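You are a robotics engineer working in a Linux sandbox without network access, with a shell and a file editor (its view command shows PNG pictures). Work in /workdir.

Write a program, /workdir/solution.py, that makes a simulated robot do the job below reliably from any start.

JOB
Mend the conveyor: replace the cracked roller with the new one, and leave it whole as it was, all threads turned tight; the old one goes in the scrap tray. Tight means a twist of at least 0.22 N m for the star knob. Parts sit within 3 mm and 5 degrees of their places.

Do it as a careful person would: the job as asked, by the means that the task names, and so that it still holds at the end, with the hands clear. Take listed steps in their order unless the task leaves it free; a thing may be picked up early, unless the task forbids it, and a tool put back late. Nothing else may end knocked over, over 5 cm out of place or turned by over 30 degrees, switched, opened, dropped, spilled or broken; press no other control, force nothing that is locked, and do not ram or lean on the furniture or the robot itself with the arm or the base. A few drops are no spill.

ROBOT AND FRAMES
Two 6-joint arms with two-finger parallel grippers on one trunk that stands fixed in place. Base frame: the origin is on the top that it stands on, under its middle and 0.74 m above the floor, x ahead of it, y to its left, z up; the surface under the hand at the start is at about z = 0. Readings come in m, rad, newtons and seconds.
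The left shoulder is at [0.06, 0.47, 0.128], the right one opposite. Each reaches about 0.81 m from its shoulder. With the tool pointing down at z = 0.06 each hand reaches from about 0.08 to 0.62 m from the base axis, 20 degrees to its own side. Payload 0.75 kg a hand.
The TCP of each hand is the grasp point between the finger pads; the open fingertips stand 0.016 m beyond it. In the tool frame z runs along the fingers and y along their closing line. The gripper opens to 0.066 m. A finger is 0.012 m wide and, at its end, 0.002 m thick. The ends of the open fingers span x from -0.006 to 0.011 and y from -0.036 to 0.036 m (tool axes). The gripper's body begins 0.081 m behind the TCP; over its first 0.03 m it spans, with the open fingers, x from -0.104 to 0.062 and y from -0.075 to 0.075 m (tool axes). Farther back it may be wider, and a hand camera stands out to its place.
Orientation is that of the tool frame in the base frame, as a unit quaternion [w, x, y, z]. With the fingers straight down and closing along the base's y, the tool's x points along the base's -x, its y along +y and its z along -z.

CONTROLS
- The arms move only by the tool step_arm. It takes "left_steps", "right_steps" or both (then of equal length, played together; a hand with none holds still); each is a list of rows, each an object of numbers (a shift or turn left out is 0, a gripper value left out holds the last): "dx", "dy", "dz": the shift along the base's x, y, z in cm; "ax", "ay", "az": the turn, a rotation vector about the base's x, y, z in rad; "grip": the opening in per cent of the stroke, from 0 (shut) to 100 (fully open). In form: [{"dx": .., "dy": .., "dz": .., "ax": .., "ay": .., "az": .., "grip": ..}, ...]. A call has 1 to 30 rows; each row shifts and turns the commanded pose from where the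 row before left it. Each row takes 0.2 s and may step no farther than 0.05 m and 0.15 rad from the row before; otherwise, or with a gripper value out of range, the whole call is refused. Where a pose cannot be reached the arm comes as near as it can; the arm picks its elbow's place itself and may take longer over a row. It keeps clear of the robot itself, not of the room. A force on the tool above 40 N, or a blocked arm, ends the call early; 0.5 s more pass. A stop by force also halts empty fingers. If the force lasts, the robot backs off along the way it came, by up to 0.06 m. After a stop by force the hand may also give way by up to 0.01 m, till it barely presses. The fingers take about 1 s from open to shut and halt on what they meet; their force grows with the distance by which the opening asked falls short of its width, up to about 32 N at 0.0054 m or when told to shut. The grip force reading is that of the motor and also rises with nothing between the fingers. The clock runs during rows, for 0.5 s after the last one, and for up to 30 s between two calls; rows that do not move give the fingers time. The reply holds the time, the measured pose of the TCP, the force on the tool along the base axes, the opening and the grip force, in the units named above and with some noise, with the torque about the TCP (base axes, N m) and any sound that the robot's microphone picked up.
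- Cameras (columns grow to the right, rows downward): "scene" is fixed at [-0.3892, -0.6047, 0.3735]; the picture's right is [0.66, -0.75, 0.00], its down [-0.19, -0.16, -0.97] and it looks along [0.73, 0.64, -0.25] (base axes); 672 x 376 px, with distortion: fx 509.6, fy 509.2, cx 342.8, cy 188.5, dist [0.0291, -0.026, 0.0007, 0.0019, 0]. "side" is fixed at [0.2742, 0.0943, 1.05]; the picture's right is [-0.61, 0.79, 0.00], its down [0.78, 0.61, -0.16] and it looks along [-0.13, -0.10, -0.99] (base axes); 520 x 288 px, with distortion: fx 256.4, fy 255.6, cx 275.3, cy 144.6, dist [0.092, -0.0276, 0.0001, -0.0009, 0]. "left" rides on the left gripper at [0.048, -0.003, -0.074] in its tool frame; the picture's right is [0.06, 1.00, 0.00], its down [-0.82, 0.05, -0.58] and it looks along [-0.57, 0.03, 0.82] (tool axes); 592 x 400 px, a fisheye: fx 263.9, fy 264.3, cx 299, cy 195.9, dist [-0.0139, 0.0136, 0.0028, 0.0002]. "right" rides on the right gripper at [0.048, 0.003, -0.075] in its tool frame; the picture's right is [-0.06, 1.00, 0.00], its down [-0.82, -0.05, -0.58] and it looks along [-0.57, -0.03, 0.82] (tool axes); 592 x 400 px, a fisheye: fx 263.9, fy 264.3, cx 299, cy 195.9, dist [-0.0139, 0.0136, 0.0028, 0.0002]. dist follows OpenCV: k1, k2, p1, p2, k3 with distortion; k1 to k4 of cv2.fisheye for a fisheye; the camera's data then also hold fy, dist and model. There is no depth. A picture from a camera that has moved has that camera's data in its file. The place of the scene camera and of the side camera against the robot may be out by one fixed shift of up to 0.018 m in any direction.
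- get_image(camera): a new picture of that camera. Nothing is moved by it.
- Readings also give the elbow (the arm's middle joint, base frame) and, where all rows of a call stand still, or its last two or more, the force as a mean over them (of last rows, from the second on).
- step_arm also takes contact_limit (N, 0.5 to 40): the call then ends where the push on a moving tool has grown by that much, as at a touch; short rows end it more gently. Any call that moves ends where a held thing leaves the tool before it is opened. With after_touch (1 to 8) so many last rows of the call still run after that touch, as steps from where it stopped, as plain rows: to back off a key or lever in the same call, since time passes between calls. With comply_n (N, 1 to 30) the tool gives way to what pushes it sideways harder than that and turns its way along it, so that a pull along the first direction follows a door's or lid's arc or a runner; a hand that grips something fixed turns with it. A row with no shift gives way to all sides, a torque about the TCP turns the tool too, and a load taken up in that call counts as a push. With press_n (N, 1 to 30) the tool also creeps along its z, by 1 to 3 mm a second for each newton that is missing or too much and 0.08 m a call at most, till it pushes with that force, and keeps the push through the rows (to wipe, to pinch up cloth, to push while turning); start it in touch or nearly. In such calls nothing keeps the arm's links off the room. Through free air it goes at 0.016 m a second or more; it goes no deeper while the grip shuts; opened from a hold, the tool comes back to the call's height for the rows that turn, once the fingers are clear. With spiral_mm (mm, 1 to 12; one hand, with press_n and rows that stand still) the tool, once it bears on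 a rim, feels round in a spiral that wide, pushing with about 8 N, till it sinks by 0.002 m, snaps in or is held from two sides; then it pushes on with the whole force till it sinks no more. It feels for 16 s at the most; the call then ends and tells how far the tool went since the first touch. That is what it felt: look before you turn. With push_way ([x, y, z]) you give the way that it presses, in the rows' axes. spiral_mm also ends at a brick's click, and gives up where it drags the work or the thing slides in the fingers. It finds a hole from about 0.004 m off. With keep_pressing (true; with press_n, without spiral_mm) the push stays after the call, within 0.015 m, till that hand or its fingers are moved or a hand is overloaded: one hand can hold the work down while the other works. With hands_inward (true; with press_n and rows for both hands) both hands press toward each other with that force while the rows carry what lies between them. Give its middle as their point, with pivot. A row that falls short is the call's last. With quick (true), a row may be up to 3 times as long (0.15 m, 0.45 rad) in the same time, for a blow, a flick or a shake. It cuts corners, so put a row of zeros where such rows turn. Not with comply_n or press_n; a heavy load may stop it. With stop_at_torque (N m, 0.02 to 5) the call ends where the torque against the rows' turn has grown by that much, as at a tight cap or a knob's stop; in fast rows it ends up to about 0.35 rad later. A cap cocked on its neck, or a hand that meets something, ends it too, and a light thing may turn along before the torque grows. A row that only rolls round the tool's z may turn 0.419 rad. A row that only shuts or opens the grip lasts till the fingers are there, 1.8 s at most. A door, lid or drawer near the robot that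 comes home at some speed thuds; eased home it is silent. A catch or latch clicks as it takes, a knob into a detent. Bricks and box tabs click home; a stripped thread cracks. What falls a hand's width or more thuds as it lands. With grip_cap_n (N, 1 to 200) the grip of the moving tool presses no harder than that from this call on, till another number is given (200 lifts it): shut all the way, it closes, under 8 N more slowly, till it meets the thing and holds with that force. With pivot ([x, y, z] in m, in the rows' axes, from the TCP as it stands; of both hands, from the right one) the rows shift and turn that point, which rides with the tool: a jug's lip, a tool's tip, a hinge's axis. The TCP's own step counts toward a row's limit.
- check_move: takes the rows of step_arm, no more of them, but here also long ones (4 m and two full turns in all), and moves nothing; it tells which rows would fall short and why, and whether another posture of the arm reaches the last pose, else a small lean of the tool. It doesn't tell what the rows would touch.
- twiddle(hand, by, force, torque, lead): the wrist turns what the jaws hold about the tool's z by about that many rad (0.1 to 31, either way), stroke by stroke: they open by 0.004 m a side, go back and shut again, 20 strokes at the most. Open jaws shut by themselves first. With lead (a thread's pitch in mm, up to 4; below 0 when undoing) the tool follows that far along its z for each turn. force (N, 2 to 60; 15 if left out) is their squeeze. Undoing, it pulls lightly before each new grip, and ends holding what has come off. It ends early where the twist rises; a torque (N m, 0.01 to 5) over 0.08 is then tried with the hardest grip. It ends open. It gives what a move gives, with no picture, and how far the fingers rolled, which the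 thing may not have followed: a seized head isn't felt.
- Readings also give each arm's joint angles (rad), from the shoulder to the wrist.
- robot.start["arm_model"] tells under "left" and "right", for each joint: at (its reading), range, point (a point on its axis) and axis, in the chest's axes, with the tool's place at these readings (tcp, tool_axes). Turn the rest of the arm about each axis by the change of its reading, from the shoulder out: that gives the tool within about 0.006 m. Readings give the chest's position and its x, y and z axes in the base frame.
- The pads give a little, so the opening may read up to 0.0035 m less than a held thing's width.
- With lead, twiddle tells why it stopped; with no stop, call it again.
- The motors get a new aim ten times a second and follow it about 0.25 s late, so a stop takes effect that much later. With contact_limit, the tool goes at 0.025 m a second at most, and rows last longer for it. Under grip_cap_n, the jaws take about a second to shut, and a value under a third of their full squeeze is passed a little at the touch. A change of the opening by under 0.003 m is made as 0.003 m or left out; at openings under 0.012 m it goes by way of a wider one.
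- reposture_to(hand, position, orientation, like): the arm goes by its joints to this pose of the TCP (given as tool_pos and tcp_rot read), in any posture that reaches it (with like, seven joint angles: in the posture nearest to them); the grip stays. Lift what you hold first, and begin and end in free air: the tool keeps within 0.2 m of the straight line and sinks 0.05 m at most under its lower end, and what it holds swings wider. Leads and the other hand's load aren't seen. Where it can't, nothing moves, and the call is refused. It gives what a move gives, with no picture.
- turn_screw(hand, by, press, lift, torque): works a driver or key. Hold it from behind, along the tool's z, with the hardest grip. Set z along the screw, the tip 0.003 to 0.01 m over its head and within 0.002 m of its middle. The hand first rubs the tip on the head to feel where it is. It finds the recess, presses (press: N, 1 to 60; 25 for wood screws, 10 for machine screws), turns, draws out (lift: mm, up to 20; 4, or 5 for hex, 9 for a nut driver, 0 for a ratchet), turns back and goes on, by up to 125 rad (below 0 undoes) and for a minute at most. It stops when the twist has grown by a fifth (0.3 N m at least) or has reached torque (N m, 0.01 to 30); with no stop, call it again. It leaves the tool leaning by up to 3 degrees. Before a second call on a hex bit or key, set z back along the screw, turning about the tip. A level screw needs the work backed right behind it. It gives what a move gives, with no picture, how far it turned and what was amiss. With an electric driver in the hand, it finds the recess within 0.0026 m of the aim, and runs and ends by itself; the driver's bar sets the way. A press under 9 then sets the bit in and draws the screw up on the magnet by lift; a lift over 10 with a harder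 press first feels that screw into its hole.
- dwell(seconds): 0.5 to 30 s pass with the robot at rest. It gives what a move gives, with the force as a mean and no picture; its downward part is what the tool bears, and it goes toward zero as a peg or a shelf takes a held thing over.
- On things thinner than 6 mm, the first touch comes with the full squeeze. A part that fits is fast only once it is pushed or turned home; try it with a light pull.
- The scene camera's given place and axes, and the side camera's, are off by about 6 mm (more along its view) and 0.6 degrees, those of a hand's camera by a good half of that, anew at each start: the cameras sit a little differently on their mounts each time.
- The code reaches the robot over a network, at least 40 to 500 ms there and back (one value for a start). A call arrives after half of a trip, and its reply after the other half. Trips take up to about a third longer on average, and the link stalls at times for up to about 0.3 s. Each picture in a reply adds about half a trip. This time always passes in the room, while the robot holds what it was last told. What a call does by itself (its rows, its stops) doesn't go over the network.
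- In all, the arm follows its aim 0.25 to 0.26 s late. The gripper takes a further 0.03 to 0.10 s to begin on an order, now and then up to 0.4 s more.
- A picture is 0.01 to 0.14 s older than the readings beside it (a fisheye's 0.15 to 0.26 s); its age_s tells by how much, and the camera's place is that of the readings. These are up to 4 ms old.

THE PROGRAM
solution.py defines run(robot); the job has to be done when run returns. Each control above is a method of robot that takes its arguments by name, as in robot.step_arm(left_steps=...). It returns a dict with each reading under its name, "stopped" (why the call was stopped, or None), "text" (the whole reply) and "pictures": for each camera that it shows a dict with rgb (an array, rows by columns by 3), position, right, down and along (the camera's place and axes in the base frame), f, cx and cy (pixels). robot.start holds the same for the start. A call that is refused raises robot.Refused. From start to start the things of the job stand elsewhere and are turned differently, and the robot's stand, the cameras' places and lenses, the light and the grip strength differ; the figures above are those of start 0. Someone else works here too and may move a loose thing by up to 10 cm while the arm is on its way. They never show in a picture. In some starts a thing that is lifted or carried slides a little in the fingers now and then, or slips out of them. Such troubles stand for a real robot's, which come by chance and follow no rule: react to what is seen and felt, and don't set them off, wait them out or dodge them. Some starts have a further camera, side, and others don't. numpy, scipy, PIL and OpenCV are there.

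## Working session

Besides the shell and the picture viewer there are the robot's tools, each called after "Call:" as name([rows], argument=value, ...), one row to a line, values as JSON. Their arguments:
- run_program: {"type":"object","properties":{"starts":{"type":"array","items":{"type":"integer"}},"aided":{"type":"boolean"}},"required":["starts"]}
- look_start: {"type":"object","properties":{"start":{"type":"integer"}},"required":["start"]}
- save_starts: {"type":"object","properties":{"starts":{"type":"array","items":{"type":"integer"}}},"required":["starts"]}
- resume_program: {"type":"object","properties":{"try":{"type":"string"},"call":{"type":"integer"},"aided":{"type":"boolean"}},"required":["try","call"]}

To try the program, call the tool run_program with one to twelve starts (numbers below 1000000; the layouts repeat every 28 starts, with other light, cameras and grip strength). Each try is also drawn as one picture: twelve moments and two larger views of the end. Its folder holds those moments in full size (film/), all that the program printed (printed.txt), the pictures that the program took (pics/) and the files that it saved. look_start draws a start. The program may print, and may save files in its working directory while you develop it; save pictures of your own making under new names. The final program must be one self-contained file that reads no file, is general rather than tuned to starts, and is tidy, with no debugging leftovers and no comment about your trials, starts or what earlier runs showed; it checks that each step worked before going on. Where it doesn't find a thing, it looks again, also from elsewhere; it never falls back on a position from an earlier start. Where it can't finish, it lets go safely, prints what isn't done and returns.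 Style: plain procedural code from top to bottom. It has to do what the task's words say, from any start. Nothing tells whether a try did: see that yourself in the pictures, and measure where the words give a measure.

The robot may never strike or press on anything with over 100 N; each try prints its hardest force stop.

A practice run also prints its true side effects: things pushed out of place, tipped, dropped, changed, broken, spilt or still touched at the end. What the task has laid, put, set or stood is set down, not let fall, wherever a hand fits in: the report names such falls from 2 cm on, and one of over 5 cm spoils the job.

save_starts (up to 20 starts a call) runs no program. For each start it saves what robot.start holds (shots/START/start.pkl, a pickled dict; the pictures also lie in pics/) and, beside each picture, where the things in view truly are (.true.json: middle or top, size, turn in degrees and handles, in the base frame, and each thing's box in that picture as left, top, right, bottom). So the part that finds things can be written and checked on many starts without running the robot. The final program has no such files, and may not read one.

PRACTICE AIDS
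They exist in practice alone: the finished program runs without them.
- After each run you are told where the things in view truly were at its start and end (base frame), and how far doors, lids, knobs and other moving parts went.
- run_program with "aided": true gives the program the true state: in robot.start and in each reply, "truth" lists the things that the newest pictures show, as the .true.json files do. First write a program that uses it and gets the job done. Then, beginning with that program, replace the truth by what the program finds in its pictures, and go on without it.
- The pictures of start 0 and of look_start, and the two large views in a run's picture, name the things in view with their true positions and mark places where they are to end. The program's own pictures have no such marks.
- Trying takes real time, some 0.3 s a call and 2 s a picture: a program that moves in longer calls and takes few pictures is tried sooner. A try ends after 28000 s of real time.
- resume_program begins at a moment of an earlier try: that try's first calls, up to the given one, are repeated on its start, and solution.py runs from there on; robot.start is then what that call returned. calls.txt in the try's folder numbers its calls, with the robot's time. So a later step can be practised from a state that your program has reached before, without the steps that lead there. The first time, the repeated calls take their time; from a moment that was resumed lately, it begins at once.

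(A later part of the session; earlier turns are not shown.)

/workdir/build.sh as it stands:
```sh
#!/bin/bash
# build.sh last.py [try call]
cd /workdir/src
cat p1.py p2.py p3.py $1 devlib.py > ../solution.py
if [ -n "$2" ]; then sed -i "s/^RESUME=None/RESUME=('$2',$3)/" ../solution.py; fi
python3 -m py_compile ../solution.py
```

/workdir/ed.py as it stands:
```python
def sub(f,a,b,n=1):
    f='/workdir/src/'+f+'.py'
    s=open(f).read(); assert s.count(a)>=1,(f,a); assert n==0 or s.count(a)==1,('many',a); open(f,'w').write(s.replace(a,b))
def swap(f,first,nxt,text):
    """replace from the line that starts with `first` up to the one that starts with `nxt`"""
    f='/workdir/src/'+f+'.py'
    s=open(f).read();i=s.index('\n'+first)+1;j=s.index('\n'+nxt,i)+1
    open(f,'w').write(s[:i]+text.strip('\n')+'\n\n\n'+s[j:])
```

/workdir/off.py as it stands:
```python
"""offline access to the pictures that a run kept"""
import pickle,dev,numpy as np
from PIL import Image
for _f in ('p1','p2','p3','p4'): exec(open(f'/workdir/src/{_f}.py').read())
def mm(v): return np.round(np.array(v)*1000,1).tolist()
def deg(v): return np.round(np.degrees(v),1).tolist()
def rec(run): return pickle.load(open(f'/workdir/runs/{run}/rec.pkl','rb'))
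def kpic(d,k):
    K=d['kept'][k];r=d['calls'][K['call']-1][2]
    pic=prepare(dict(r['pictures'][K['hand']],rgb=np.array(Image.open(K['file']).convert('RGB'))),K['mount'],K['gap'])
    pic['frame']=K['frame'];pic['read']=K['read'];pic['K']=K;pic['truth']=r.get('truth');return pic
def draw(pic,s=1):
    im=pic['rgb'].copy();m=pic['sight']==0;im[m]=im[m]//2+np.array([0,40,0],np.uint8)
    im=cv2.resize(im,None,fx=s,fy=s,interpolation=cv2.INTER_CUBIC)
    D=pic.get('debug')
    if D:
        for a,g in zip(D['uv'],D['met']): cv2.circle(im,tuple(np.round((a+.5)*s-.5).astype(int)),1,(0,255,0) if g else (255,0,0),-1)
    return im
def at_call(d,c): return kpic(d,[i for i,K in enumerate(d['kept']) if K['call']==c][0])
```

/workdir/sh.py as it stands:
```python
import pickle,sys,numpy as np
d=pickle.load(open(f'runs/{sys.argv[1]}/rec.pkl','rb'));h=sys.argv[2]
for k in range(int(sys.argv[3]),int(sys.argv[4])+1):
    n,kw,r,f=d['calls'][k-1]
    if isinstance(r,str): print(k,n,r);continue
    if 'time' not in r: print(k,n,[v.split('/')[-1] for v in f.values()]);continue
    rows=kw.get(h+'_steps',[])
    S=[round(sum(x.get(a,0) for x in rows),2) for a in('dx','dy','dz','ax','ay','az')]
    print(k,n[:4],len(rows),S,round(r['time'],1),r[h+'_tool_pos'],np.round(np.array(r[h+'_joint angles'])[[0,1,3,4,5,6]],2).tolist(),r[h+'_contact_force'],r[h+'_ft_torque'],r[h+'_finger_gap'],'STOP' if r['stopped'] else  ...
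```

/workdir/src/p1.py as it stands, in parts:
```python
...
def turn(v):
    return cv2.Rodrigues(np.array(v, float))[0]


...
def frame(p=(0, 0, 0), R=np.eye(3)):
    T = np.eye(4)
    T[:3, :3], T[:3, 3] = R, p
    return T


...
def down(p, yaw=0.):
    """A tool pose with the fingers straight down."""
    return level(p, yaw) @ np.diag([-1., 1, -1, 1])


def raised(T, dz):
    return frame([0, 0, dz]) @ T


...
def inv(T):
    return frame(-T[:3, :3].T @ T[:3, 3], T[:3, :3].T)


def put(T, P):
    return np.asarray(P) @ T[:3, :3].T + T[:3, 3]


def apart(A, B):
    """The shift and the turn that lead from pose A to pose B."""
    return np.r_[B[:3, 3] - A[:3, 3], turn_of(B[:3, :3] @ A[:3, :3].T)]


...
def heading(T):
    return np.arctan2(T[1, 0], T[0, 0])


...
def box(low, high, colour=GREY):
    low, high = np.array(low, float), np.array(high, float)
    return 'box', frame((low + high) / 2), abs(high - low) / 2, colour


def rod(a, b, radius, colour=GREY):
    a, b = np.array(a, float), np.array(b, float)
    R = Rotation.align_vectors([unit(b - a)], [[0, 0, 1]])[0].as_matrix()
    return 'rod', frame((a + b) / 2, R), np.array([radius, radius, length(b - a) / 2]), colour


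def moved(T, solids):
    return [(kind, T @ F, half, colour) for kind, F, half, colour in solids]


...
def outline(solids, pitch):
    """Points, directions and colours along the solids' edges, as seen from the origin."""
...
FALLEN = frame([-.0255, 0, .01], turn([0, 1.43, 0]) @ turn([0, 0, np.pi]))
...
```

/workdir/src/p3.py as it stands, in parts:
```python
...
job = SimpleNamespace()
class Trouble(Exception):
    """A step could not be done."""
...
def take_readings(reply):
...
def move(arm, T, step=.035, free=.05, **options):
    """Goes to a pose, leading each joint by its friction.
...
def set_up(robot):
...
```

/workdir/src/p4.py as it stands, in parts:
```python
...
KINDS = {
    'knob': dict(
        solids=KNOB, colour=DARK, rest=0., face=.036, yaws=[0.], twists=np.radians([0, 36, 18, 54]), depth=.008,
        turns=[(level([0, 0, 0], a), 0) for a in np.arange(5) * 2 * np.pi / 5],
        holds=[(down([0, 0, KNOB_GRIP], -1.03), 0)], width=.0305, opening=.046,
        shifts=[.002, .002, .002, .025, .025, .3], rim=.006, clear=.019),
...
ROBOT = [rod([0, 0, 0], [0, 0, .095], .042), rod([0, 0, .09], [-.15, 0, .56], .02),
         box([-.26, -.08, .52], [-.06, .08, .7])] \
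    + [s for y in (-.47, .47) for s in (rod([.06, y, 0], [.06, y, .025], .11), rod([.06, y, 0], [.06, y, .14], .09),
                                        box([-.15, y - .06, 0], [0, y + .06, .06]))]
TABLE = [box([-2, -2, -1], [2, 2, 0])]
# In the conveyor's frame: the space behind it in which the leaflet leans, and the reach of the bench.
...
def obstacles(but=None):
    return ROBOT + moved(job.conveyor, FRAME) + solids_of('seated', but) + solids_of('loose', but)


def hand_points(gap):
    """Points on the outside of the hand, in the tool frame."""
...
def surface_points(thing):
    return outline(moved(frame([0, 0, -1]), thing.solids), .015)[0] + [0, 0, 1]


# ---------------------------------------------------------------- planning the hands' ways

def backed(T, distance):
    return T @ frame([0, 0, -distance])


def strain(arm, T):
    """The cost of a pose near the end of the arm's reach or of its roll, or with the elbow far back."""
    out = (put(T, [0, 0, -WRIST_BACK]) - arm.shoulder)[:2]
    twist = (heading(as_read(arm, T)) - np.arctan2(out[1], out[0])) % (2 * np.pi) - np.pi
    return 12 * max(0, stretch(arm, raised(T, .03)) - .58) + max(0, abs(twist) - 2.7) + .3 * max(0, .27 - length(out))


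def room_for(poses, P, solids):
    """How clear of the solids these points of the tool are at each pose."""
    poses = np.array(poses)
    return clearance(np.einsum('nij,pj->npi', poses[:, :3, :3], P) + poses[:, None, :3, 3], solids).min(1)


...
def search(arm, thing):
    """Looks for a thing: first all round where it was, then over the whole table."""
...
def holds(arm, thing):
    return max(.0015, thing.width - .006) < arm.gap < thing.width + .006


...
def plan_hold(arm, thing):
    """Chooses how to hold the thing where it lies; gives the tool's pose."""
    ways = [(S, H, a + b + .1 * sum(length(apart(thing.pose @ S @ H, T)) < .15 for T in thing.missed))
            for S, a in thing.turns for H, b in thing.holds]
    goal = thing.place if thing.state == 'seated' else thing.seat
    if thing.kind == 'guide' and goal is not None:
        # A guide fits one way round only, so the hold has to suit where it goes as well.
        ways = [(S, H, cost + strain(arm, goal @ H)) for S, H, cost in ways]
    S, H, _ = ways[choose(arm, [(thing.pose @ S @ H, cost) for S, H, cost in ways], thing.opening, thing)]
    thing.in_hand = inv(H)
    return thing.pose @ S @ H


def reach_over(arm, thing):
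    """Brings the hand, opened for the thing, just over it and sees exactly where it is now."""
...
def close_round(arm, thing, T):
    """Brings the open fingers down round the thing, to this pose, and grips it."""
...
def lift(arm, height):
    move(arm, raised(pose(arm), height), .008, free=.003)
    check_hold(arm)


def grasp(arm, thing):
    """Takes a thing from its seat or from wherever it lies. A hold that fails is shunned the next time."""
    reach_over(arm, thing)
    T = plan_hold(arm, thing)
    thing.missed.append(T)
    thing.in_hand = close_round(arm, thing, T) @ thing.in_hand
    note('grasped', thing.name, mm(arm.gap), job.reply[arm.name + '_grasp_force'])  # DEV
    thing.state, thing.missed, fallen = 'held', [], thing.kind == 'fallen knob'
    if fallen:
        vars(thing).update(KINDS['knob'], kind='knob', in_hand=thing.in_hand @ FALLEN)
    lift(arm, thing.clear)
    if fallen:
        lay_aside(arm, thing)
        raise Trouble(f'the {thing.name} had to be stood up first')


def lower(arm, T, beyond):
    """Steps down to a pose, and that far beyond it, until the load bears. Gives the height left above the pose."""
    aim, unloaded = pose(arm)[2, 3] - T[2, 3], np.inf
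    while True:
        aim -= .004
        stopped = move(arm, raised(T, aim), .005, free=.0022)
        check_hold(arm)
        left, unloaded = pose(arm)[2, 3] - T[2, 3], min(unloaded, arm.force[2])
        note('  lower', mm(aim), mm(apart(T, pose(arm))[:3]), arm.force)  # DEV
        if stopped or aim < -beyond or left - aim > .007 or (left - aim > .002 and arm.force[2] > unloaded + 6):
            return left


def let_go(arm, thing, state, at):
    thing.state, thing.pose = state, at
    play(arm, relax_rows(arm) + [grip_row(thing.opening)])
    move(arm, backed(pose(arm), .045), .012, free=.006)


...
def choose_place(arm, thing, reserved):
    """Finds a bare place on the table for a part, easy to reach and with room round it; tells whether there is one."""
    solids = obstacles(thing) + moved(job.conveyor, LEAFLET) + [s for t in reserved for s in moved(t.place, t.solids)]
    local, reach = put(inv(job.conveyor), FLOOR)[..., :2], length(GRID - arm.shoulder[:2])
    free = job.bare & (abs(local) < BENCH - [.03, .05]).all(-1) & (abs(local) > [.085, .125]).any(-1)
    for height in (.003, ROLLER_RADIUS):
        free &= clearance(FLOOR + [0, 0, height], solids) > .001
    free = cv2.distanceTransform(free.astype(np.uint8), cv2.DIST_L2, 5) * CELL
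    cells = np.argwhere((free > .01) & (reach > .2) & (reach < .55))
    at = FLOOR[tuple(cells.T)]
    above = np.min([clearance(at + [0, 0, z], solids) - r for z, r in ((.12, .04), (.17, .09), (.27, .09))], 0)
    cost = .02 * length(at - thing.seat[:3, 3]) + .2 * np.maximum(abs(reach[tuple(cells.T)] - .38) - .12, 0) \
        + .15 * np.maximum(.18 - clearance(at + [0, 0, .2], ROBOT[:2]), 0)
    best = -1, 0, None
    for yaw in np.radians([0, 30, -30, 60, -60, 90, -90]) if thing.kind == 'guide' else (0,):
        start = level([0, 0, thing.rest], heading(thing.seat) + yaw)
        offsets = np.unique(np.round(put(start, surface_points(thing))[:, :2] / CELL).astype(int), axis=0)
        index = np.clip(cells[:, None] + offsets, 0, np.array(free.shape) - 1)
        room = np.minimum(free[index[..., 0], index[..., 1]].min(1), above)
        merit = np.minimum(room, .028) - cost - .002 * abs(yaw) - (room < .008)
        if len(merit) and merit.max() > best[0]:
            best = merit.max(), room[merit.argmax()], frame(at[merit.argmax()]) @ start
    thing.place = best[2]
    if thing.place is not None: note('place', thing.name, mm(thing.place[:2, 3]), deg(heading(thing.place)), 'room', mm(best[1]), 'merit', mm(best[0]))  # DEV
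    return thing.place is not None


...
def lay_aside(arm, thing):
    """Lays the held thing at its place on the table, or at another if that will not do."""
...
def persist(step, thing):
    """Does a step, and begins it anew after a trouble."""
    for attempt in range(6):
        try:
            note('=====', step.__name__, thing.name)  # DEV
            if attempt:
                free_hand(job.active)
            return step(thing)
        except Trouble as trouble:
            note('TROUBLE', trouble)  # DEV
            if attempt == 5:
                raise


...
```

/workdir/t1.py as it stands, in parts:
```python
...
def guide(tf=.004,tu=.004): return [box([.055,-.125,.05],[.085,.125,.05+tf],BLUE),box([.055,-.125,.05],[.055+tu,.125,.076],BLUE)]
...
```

```bash
cd /workdir && awk '$1>=184 && $1<=212' runs/028_start124/o.txt | cut -c1-170; echo; awk '$1>=216 && $1<=272' runs/028_start128/o.txt | grep -v "travel\|look" | cut -c1-170; python3 - <<'E'
exec(open('off.py').read())
for run,a,b in (('028_start124',188,197),('028_start128',222,268)):
  d=rec(run)
  for i in range(a,b):
    n,kw,r,f=d['calls'][i]
    if isinstance(r,dict):
        l=[x for x in r['text'].split('\n') if 'out of reach' in x]
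        if l: print(run,i+1,l[0][55:200])
E
python3 sh.py 028_start124 left 189 197
```

```text
185 323.3 choose 374 of 378 cost 0.245 room -0.1 stretch 565.8 lean [23.1, -24.8]
186 325.0 travel left cost 0.2 [[342.4, 378.4, 269.7], [284.0, -134.3, 105.0]]
189 331.7 locate left 213 0.95 [0.9, -0.7, -1.4] [0.6, 2.0, 0.4] at [-42.6, -7.5, 82.5] roll 1.5
189 331.7 choose 374 of 378 cost 0.233 room -0.1 stretch 562.9 lean [23.1, -24.8]
190 333.9   settle [0.7, -0.3, 0.2] [-0.1, -0.3, 0.0] 1
194 338.6   settle [5.3, 3.5, -2.4] [0.5, 0.3, 0.6] 2
196 340.5   settle [5.3, 3.4, -2.3] [0.4, 0.3, 0.5] 1
196 340.5 TROUBLE the fingers do not get round the cracked roller
196 340.5 ===== scrap cracked roller
199 344.3 choose 345 of 378 cost 0.265 room -1.1 stretch 572.2 lean [11.7, -26.4]
200 346.1 travel left cost 0.2 [[276.1, -136.6, 105.0], [294.6, -132.8, 105.0]]
204 353.9 locate left 148 0.81 [1.9, -1.9, -0.5] [0.2, 1.8, 0.2] at [-30.5, -8.7, 92.0] roll -1.3
204 353.9 choose 345 of 378 cost 0.253 room -1.1 stretch 572.1 lean [11.7, -26.4]
206 357.0   settle [-0.0, -0.2, -1.0] [-0.1, -0.2, -0.4] 2
210 362.0   settle [2.0, 0.7, -3.6] [0.4, 0.0, 0.1] 2
212 363.9   settle [2.0, 2.2, -2.3] [0.4, 0.0, -0.1] 1

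216 415.9 choose 0 of 54 cost 0.053 room 4.9 stretch 177.5 lean [0.0, 0.0]
220 424.1 choose 0 of 54 cost 0.054 room 3.6 stretch 176.7 lean [0.0, 0.0]
224 427.9 choose 0 of 54 cost 0.047 room 4.4 stretch 178.5 lean [0.0, 0.0]
225 430.1   settle [-0.3, 0.6, 0.1] [0.4, -0.2, 0.1] 1
229 435.0   settle [0.0, 0.2, -21.9] [0.4, -0.4, 0.1] 2
231 437.4   settle [0.5, 0.4, -21.8] [0.5, -0.5, 0.1] 1
231 437.4 TROUBLE the fingers do not get round the new roller
231 437.4 ===== put_in new roller
234 442.6 choose 9 of 54 cost 0.072 room 7.3 stretch 195.2 lean [-3.5, -6.0]
238 452.1 choose 9 of 54 cost 0.06 room 6.9 stretch 194.5 lean [-3.5, -6.0]
242 455.7 choose 9 of 54 cost 0.059 room 7.8 stretch 195.9 lean [-3.5, -6.1]
243 457.8   settle [-0.6, 0.5, -0.3] [0.2, -0.3, 0.2] 1
247 463.1   settle [0.1, -0.9, -11.9] [0.3, -0.5, 0.2] 2
249 465.5   settle [0.2, -0.8, -11.7] [0.3, -0.5, 0.1] 1
249 465.5 TROUBLE the fingers do not get round the new roller
249 465.5 ===== put_in new roller
252 470.3 choose 18 of 54 cost 0.09 room 7.3 stretch 212.8 lean [-6.9, -12.0]
257 480.8 choose 18 of 54 cost 0.077 room 7.3 stretch 214.1 lean [-6.9, -12.0]
261 484.4 choose 18 of 54 cost 0.077 room 7.3 stretch 214.8 lean [-6.9, -12.0]
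262 486.6   settle [-0.0, -1.3, -0.7] [0.0, -0.0, 0.0] 1
264 489.9   settle [-0.6, 0.3, 0.3] [-0.1, 0.3, 0.0] 1
264 489.9   settle [-0.6, 0.3, 0.3] [-0.1, 0.3, 0.0] 0
265 491.1 grasped new roller 30.4 31.9
266 492.9 choose 1 of 18 cost 0.006 room 14.4 stretch 411.8 lean [0.2, -0.0]
270 499.2 locate right 186 0.85 [0.7, 2.7, 2.7] [0.6, 2.8, -1.8] at [0.6, -30.3, 102.7] roll -1.9
270 499.2 held new roller 75 1.0 [-0.5, 0.1, -0.1] [0.0, -0.5, -0.1] is [-1.2, 0.1, 7.6]
271 501.3   settle [0.3, -1.0, -1.1] [-0.1, -0.1, 0.0] 1
272 501.3 locate right 152 0.96 [0.9, 2.6, 2.5] [0.3, 2.8, -2.0] at [1.0, -29.1, 82.5] roll -1.9
272 501.3 held new roller 90 0.99 [0.0, -0.0, -0.1] [0.0, 0.2, 0.0] is [-1.2, 0.1, 7.5]
028_start128 226 an: row 2 (row 2: the arm would meet the robot's body; short by 0.007 m and 0.0 rad)
028_start128 244 an: row 3 (row 3: the arm would meet the robot's body; short by 0.005 m and 0.0 rad)
189 get_image ['221_left.png']
190 step 2 [0.75, -1.03, -0.45, -0.03, -0.0, -0.02] 333.9 [0.2896, -0.141, 0.0754] [1.3, 0.77, 1.04, -0.42, 0.78, -1.54] [-1.8, 5.3, 0.6] [0.1, -0.02, 0.01] 0.041  
191 step 5 [1.15, -1.18, -2.16, -0.0, -0.0, -0.0] 335.7 [0.2959, -0.1565, 0.0563] [1.3, 0.85, 0.95, -0.42, 0.77, -1.55] [-3.3, 6.6, 2.4] [0.15, 0.08, 0.04] 0.041  
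192 step 2 [-0.01, 0.29, -0.33, 0.01, 0.0, 0.0] 336.7 [0.296, -0.1565, 0.0562] [1.3, 0.85, 0.96, -0.43, 0.77, -1.55] [-1.3, -4.0, 8.9] [0.52, 0.36, 0.15] 0.0406  
193 step 2 [0.02, -0.13, 0.24, -0.01, -0.0, -0.0] 337.6 [0.296, -0.1565, 0.0562] [1.3, 0.85, 0.96, -0.43, 0.77, -1.55] [-2.0, 3.3, 4.0] [0.06, 0.07, 0.05] 0.0406  
194 step 2 [0.0, 0.0, 0.0, 0.0, 0.0, 0.0] 338.6 [0.296, -0.1565, 0.0562] [1.3, 0.85, 0.95, -0.43, 0.77, -1.55] [-1.8, 2.6, 2.7] [0.06, 0.07, 0.02] 0.0406  
195 step 2 [-0.04, 0.13, -0.25, 0.01, 0.0, 0.0] 339.5 [0.296, -0.1565, 0.0562] [1.3, 0.85, 0.96, -0.43, 0.77, -1.55] [-1.3, -3.4, 9.1] [0.53, 0.3, 0.14] 0.0406  
196 step 2 [0.04, -0.13, 0.25, -0.01, -0.0, -0.0] 340.5 [0.296, -0.1564, 0.0561] [1.3, 0.85, 0.95, -0.43, 0.77, -1.55] [-1.4, 2.4, 2.5] [0.0, -0.02, 0.01] 0.0406  
197 step 2 [-0.65, -0.39, 0.8, -0.02, -0.01, -0.01] 341.6 [0.2946, -0.1603, 0.0602] [1.3, 0.85, 0.95, -0.44, 0.76, -1.54] [2.3, -7.4, 3.1] [0.2, 0.09, 0.09] 0.0515  
```

```bash
cd /workdir && python3 - <<'E'
exec(open('off.py').read())
import re
print([ (s[0],mm(s[1][:3,3]),mm(s[2])) for s in ROBOT])
d=rec('028_start128');set_up_=0
def note(*a):pass
set_up(SimpleNamespace(start=d['start']));arm=job.arms['right']
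for c in (229,247,264):
    take_readings(d['calls'][c-1][2]);K=[k for k in d['kept'] if k['call']<c][-1]
    T=K['frame']@inv(K['mount']);print(c,'read',mm(arm.read[:3,3]),'room read',mm(room_for([arm.read],hand_points(.041),ROBOT)),'shift',mm(apart(K['read'],T)[:3]),deg(apart(K['read'],T)[3:]),deg(heading(arm.read)))
out=pickle.load(open('runs/026_start0/probe.pkl','rb'))
rs=np.arange(.26,.075,-.007);P=hand_points(.066);tab={}
for z,az,yaw,t,d in out:
    m=re.search(r'row (\d+)',t);k=int(m.group(1)) if m else 99
    r=rs[min(k-3,len(rs)-1)]+.0035
    T=down([.06+r*np.cos(az),-.47+r*np.sin(az),z],az+yaw)
    tab.setdefault((z,round(np.degrees(az))),[]).append(round(1000*room_for([T],P,ROBOT)[0]))
for k,v in tab.items(): print(k,v)
E
```

```text
[('rod', [0.0, 0.0, 47.5], [42.0, 42.0, 47.5]), ('rod', [-75.0, 0.0, 325.0], [20.0, 20.0, 246.7]), ('box', [-160.0, 0.0, 610.0], [100.0, 80.0, 90.0]), ('rod', [60.0, -470.0, 12.5], [110.0, 110.0, 12.5]), ('rod', [60.0, -470.0, 70.0], [90.0, 90.0, 70.0]), ('box', [-75.0, -470.0, 30.0], [75.0, 60.0, 30.0]), ('rod', [60.0, 470.0, 12.5], [110.0, 110.0, 12.5]), ('rod', [60.0, 470.0, 70.0], [90.0, 90.0, 70.0]), ('box', [-75.0, 470.0, 30.0], [75.0, 60.0, 30.0])]
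229 read [210.8, -419.4, 45.4] room read [0.0] shift [1.8, 2.8, 2.1] [1.1, 2.8, -1.5] -28.7
247 read [211.4, -416.5, 35.8] room read [3.6] shift [1.8, 2.8, 0.9] [1.1, 2.8, -1.5] 151.5
264 read [214.8, -416.6, 24.0] room read [14.1] shift [1.8, 2.8, -0.0] [1.1, 2.8, -1.5] -28.2
(0.024, 0) [-19, 4, 4, -3, 6, -16, 4, 4, -3, 6, -16]
(0.024, 40) [-19, 4, 11, 4, 13, -16, 4, 11, 4, 13, -16]
(0.024, 90) [-26, 4, 4, 4, 6, -16, -3, 4, -3, 6, -16]
(0.05, 0) [-25, -3, -3, -3, -1, 10, -3, -3, -3, -1, 10]
(0.05, 40) [-25, -10, 4, 4, 6, 10, -3, 4, 4, 6, 8]
(0.05, 90) [-25, -3, -3, -3, -1, 2, -17, -3, -3, -1, 10]
(0.09, 0) [13, 0, -8, 1, -6, -1, 0, -8, 1, -6, -1]
(0.09, 40) [13, 0, -2, 8, 0, 2, 0, -2, 8, -6, -1]
(0.09, 90) [13, 0, -2, 8, -10, -10, -9, -8, 8, -6, -1]
(0.14, 0) [-10, -17, -17, -17, -17, -17, -17, -17, -17, -17, -17]
(0.14, 40) [-10, -17, -17, -17, -17, -17, -17, -17, -17, -17, -17]
(0.14, 90) [-10, -17, -17, -17, -17, -17, -17, -17, -17, -17, -17]
```

```bash
cd /workdir && cat > e.py <<'E'
from ed import *
sub('p4','''    + [s for y in (-.47, .47) for s in (rod([.06, y, 0], [.06, y, .025], .11), rod([.06, y, 0], [.06, y, .14], .09),
                                        box([-.15, y - .06, 0], [0, y + .06, .06]))]
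''','''    + [rod([.06, y, 0], [.06, y, .15], .105) for y in (-.47, .47)] \\
    + [box([-.15, y - .06, 0], [0, y + .06, .06]) for y in (-.47, .47)]
''')
sub('p4','''    return outline(moved(frame([0, 0, -1]), thing.solids), .015)[0] + [0, 0, 1]
''','''    return outline(moved(frame([0, 0, -1]), thing.solids), .015)[0] + [0, 0, 1]


def footprint(thing):
    """Points on a thing and on the ends of the fingers that take it."""
    fingers = put(thing.holds[0][0], hand_points(thing.opening))
    return np.vstack([surface_points(thing), fingers[fingers[:, 2] < .042]])
''')
sub('p4','put(start, surface_points(thing))','put(start, footprint(thing))')
sub('p4','''        ways = [(S, H, cost + strain(arm, goal @ H)) for S, H, cost in ways]
''','''        ways = [(S, H, cost + strain(arm, goal @ H)) for S, H, cost in ways]
    if thing.kind == 'guide' and thing.state == 'loose':
        ways += [(S, frame([x, 0, 0]) @ H, cost + .1 + .2 * abs(x)) for S, H, cost in ways
                 for x in (-.105, -.085, -.06, .06, .085, .105)]
''')
swap('p4','def grasp(','def lower(','''
def draw_clear(arm, guide):
    """Slides a guide that is held by its end away from what it lies against."""
    places = [frame(.03 * turn([0, 0, a])[0]) @ guide.pose for a in np.arange(8) * np.pi / 4]
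    place = places[room_for(places, footprint(guide), obstacles()).argmax()]
    move(arm, raised(place, .002) @ inv(guide.in_hand), .008, free=0, contact_limit=20)
    let_go(arm, guide, 'loose', place)


def grasp(arm, thing):
    """Takes a thing from its seat or from wherever it lies. A hold that fails is shunned the next time."""
    reach_over(arm, thing)
    T = plan_hold(arm, thing)
    thing.missed.append(T)
    thing.in_hand = close_round(arm, thing, T) @ thing.in_hand
    note('grasped', thing.name, mm(arm.gap), job.reply[arm.name + '_grasp_force'])  # DEV
    thing.state, thing.missed = 'held', []
    if thing.kind == 'guide' and abs(thing.in_hand[0, 3]) > .04:
        draw_clear(arm, thing)
        raise Trouble(f'the {thing.name} had to be drawn clear first')
    if thing.kind == 'fallen knob':
        vars(thing).update(KINDS['knob'], kind='knob', in_hand=thing.in_hand @ FALLEN)
        lift(arm, thing.clear)
        lay_aside(arm, thing)
        raise Trouble(f'the {thing.name} had to be stood up first')
    lift(arm, thing.clear)
''')
sub('p4','for attempt in range(6):','for attempt in range(8):')
sub('p4','if attempt == 5:','if attempt == 7:')
E
python3 e.py; grep -n "missed" src/p4.py; ./build.sh p4.py 028_start122 317; grep -n "^31[5-9]" runs/028_start122/calls.txt | cut -c1-100; (time python3 t10.py 028) 2>&1 | cut -c1-140
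```

```text
52:                            seat=seat, pose=seat, place=None, missed=[], state='lost' if seat is None else 'seated')
458:    ways = [(S, H, a + b + .1 * sum(length(apart(thing.pose @ S @ H, T)) < .15 for T in thing.missed))
528:    thing.missed.append(T)
531:    thing.state, thing.missed = 'held', []
315:315 564.9 s step_arm
316:316 567.1 s step_arm
317:317 568.1 s reposture_to
318:318 569.6 s step_arm
319:319 571.6 s step_arm
028_start112 conv [4.5, -3.4] -0.3 new [3.0, -5.2] tray [10.9, -7.5] cradle ([-4.3, -233.0], -1.0) right 17.5
028_start113 conv [-3.1, -4.9] -0.1 new [0.1, -8.1] tray [-1.3, 5.7] cradle ([-4.2, -234.6], 0.0) right 23.0
028_start120 conv [0.0, 1.3] -0.8 new [5.0, 1.9] tray [4.3, 7.2] cradle ([-2.5, -227.5], -1.2) left 18.9
028_start121 conv [-6.7, 1.0] 1.3 new [-0.9, -3.6] tray [-8.2, 2.7] cradle ([-4.8, -229.9], 0.2) right 18.0
028_start122 conv [2.3, -1.8] 0.8 new [6.0, 0.6] tray [3.2, 0.9] cradle ([5.9, -230.9], 0.3) right 18.7
028_start124 conv [-4.3, -7.4] -0.5 new [0.8, -6.5] tray [-0.5, -2.7] cradle ([1.6, -241.3], 0.4) right 21.6
028_start125 conv [4.0, 0.8] -0.2 new [7.8, 0.1] tray [10.4, 2.4] cradle ([-0.5, -232.4], -0.6) right 22.7
028_start128 conv [3.6, 4.9] -0.4 new [3.6, -3.0] tray [7.0, -9.7] cradle ([3.4, -227.7], -1.0) right 19.5
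028_start130 conv [-2.4, 2.9] 0.1 new [-8.7, 0.9] tray [0.2, 8.0] cradle ([-5.6, -230.8], -1.8) right 20.5
028_start132 conv [-2.1, -1.6] 0.4 new [0.9, -3.0] tray [-0.7, 4.7] cradle ([-0.1, -230.3], 0.4) left 23.3
028_start134 conv [1.9, 2.6] -0.5 new [-1.1, -10.6] tray [8.7, 5.9] cradle ([-1.4, -237.7], -0.9) left 22.3
028_start137 conv [1.3, 0.7] 1.0 new [1.2, 0.4] tray [-1.4, 2.3] cradle ([4.9, -228.0], 0.9) right 20.4

real	4m24.473s
user	4m23.512s
sys	0m0.754s
```

View /workdir/v/places.png

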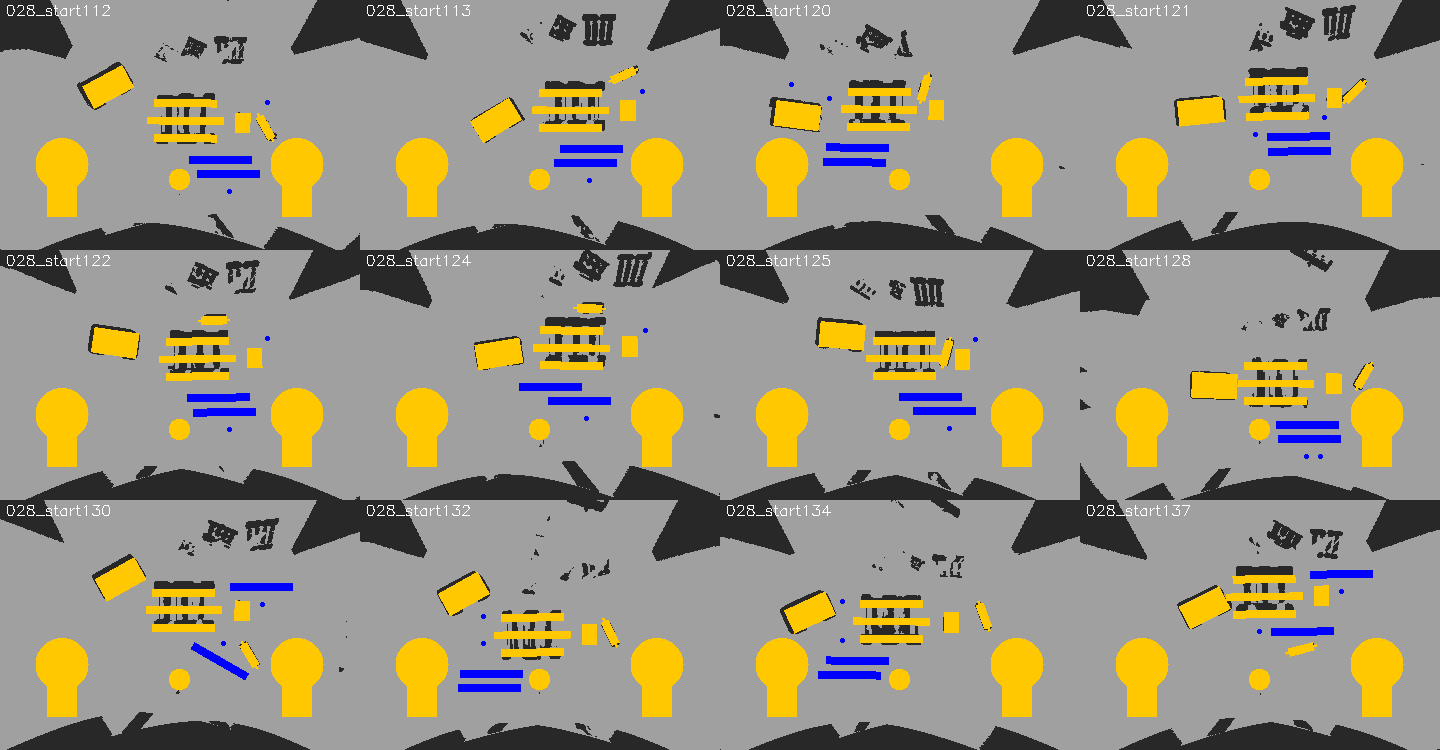

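```bash
cd /workdir && ls && cat build.sh && wc -l src/*.py && cat src/x5.py
```

```text
T011.pkl
__pycache__
build.sh
core0.py
dev.py
e.py
e1.py
e10.py
e11.py
e12.py
e2.py
e3.py
e4.py
e5.py
e6.py
e7.py
e8.py
e9.py
ed.py
explib.py
fits.pkl
kin0.py
mont.py
mot0.py
mounts.pkl
off.py
old
pics
runs
sh.py
shots
solution.py
src
start0
t1.py
t10.py
t11.py
t12.py
t13.py
t14.py
t15.py
t16.py
t17.py
t18.py
t19.py
t2.py
t20.py
t21.py
t22.py
t23.py
t24.py
t25.py
t26.py
t3.py
t4.py
t5.py
t6.py
t7.py
t8.py
t9.py
tab.py
tab2.py
tr.py
track.pkl
tt.sh
v
wrap.py
#!/bin/bash
# build.sh last.py [try call]
cd /workdir/src
cat p1.py p2.py p3.py $1 devlib.py > ../solution.py
if [ -n "$2" ]; then sed -i "s/^RESUME=None/RESUME=('$2',$3)/" ../solution.py; fi
python3 -m py_compile ../solution.py
   47 src/devlib.py
  206 src/p1.py
  216 src/p2.py
  207 src/p3.py
  908 src/p4.py
   18 src/x1.py
   32 src/x2.py
   16 src/x3.py
   14 src/x4.py
   17 src/x5.py
 1681 total
# fault injection: drop knobs tilted so that they tip over
_set_down=set_down;_dropped=[]
def set_down(arm,thing,target):
    if thing.kind=='knob' and thing.name not in _dropped:
        _dropped.append(thing.name)
        rs=np.random.RandomState(int(abs(job.conveyor[:2,3].sum())*1e6)%100000+len(_dropped))
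        a=rs.uniform(0,6.28)
        T=raised(turned(.55*np.array([np.cos(a),np.sin(a),0]),target[:3,3])@target,.018)@inv(thing.in_hand)
        move(arm,T,.008);note('INJECT drop',deg(a))
        jaws(arm,.06);check_hold(arm)
    return _set_down(arm,thing,target)
_plan_job=plan_job
def plan_job():
    s=_plan_job()
    def again(t):
        grasp(job.fitter,t);measure_held(job.fitter,picture(job.fitter),t);lay_aside(job.fitter,t)
    return s[:2]+[(again,s[0][1]),(again,s[1][1])]
```

```bash
cd /workdir && cat src/p1.py
```

```text
"""Mend the conveyor: knobs and guides off, the rollers swapped, guides and knobs on again.

Things are modelled as boxes and rods. They are found by their colour in the hand cameras and then
measured by fitting the model's outline. Fitting the conveyor also tells where the hand truly is.
Lengths are in m, angles in rad; poses are 4 x 4 matrices.
"""
from types import SimpleNamespace

import cv2
import numpy as np
from scipy.spatial.transform import Rotation

cv2.setNumThreads(1)


# ---------------------------------------------------------------- poses and solids

def turn(v):
    return cv2.Rodrigues(np.array(v, float))[0]


def turn_of(R):
    return Rotation.from_matrix(R).as_rotvec()


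def frame(p=(0, 0, 0), R=np.eye(3)):
    T = np.eye(4)
    T[:3, :3], T[:3, 3] = R, p
    return T


def level(p, yaw=0.):
    return frame(p, turn([0, 0, yaw]))


def down(p, yaw=0.):
    """A tool pose with the fingers straight down."""
    return level(p, yaw) @ np.diag([-1., 1, -1, 1])


def raised(T, dz):
    return frame([0, 0, dz]) @ T


def turned(v, pivot):
    R = turn(v)
    return frame(pivot - R @ pivot, R)


def inv(T):
    return frame(-T[:3, :3].T @ T[:3, 3], T[:3, :3].T)


def put(T, P):
    return np.asarray(P) @ T[:3, :3].T + T[:3, 3]


def apart(A, B):
    """The shift and the turn that lead from pose A to pose B."""
    return np.r_[B[:3, 3] - A[:3, 3], turn_of(B[:3, :3] @ A[:3, :3].T)]


def between(A, B, share):
    d = apart(A, B) * share
    return frame(A[:3, 3] + d[:3], turn(d[3:]) @ A[:3, :3])


def heading(T):
    return np.arctan2(T[1, 0], T[0, 0])


def length(v):
    return np.linalg.norm(v, axis=-1)


def unit(v):
    return v / np.maximum(length(v), 1e-12)[..., None]


def ramp(x, zero, one):
    return np.clip((x - zero) / (one - zero), 0, 1)


NONE, GREY, BLUE, WARM, RED, DARK, YELLOW, BROWN = range(8)


def box(low, high, colour=GREY):
    low, high = np.array(low, float), np.array(high, float)
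    return 'box', frame((low + high) / 2), abs(high - low) / 2, colour


def rod(a, b, radius, colour=GREY):
    a, b = np.array(a, float), np.array(b, float)
    R = Rotation.align_vectors([unit(b - a)], [[0, 0, 1]])[0].as_matrix()
    return 'rod', frame((a + b) / 2, R), np.array([radius, radius, length(b - a) / 2]), colour


def moved(T, solids):
    return [(kind, T @ F, half, colour) for kind, F, half, colour in solids]


def clearance(P, solids):
    """The distance of each point from the nearest solid, below zero inside one."""
    nearest = np.ones(P.shape[:-1])
    for kind, F, half, _ in solids:
        p = abs(put(inv(F), P))
        if kind == 'box':
            d = p - half
        else:
            d = np.stack([length(p[..., :2]), p[..., 2]], -1) - half[1:]
        nearest = np.minimum(nearest, length(np.maximum(d, 0)) + np.minimum(d.max(-1), 0))
    return nearest


def cast(solids, rays):
    """The depth and the colour that each ray from the origin meets first."""
    depth, met = np.full(len(rays), np.inf), np.full(len(rays), NONE)
    for kind, F, half, colour in solids:
        o, d = inv(F)[:3, 3], rays @ F[:3, :3]
        d = np.where(abs(d) < 1e-9, 1e-9, d)
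        a, b = (-half - o) / d, (half - o) / d
        near, far = np.minimum(a, b), np.maximum(a, b)
        if kind == 'box':
            enter, leave = near.max(1), far.min(1)
        else:
            a, b = d[:, 0] ** 2 + d[:, 1] ** 2, d[:, :2] @ o[:2]
            square = b * b - a * (o[:2] @ o[:2] - half[0] ** 2)
            root = np.sqrt(np.maximum(square, 0))
            enter = np.where(square > 0, np.maximum((-b - root) / a, near[:, 2]), np.inf)
            leave = np.minimum((-b + root) / a, far[:, 2])
        hit = (enter < leave) & (enter > 0) & (enter < depth)
        depth[hit], met[hit] = enter[hit], colour
    return depth, met


def outline(solids, pitch):
    """Points, directions and colours along the solids' edges, as seen from the origin."""
    points, ways, shades = [], [], []
    for kind, F, half, colour in solids:
        p, t, lines = [], [], []
        if kind == 'box':
            lines = [(np.roll([0, a, b], axis) * half, axis) for axis in range(3) for a in (-1, 1) for b in (-1, 1)]
        else:
            o = inv(F)[:3, 3]
            if length(o[:2]) > 1.02 * half[0]:
                sides = np.arctan2(o[1], o[0]) + np.array([-1, 1]) * np.arccos(half[0] / length(o[:2]))
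                lines = [(np.array([np.cos(a), np.sin(a), 0]) * half, 2) for a in sides]
            a = np.linspace(0, 2 * np.pi, max(8, int(2 * np.pi * half[0] / pitch)), endpoint=False)
            for end in (-1, 1):
                p.append(np.column_stack([np.cos(a), np.sin(a), end + 0 * a]) * half)
                t.append(np.column_stack([-np.sin(a), np.cos(a), 0 * a]))
        for middle, axis in lines:
            n, way = max(1, int(2 * half[axis] / pitch)), np.eye(3)[axis]
            p.append(middle + ((np.arange(n)[:, None] + .5) / n * 2 - 1) * half[axis] * way)
            t.append(np.tile(way, (n, 1)))
        points.append(put(F, np.vstack(p)))
        ways.append(np.vstack(t) @ F[:3, :3].T)
        shades.append(np.full(len(points[-1]), colour))
    return np.vstack(points), np.vstack(ways), np.concatenate(shades)


# ---------------------------------------------------------------- the parts

# The conveyor's frame: origin on the table under its middle, the rollers along x.
WALL_TOP, FLANGE_TOP, AXLE_HEIGHT, STUD_TOP = .050, .054, .046, .066
STUD_X, UPRIGHT_X = .072, .057
SLOTS = (-.09, -.03, .03, .09)
ROLLER_RADIUS, KNOB_HEIGHT = .016, .042
THREAD_PITCH, KNOB_TWIST = .001, .34

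FRAME = [box([s * .055, -.125, 0], [s * .085, .125, WALL_TOP]) for s in (-1, 1)] \
    + [rod([s * STUD_X, 0, WALL_TOP], [s * STUD_X, 0, STUD_TOP], .003) for s in (-1, 1)] \
    + [box([-.014, -.152, 0], [.014, .152, .005], NONE)]
# A guide: origin under the middle of its upright, x along it, the flange towards -y. The rods are the stud's hole.
GUIDE = [box([-.125, -.028, 0], [.125, .002, .004], BLUE), box([-.125, -.002, 0], [.125, .002, .026], BLUE),
         rod([0, -.015, .003], [0, -.015, .004], .0035, BLUE), rod([0, -.015, .003], [0, -.015, .00402], .0035)]
# A roller: origin in its middle, x along it.
ROLLER = [rod([-.0502, 0, 0], [.0502, 0, 0], .0159, WARM), rod([-.064, 0, 0], [.064, 0, 0], .004)]
# A knob: origin under its hub.
KNOB = [rod([0, 0, 0], [0, 0, .030], .010, DARK), rod([0, 0, .030], [0, 0, KNOB_HEIGHT], .0124, DARK)] \
    + [moved(level([0, 0, 0], a), [rod([.0115, 0, .030], [.0115, 0, KNOB_HEIGHT], .0049, DARK)])[0]
       for a in np.arange(5) * 2 * np.pi / 5]
# A knob that lies on its side, in a frame on the table under its middle.
FALLEN = frame([-.0255, 0, .01], turn([0, 1.43, 0]) @ turn([0, 0, np.pi]))
TRAY_FLOOR = .004
TRAY = [box([-.09, -.05, 0], [.09, .05, TRAY_FLOOR], RED)] \
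    + [box([s * .087, -.05, 0], [s * .09, .05, .035], RED) for s in (-1, 1)] \
    + [box([-.09, s * .047, 0], [.09, s * .05, .035], RED) for s in (-1, 1)]
CRADLE = [box([-.04, -.03, 0], [.04, .03, .005], BROWN), box([-.04, -.02, 0], [.04, .02, .011], BROWN)]


def guide_seat(side):
    return level([side * UPRIGHT_X, 0, WALL_TOP], side * np.pi / 2)


def knob_seat(side):
    return level([side * STUD_X, 0, FLANGE_TOP])


def roller_seat(y):
    return level([0, y, AXLE_HEIGHT])


WHOLE = FRAME + [s for side in (-1, 1) for s in moved(guide_seat(side), GUIDE) + moved(knob_seat(side), KNOB)] \
    + [s for y in SLOTS for s in moved(roller_seat(y), ROLLER)]
```

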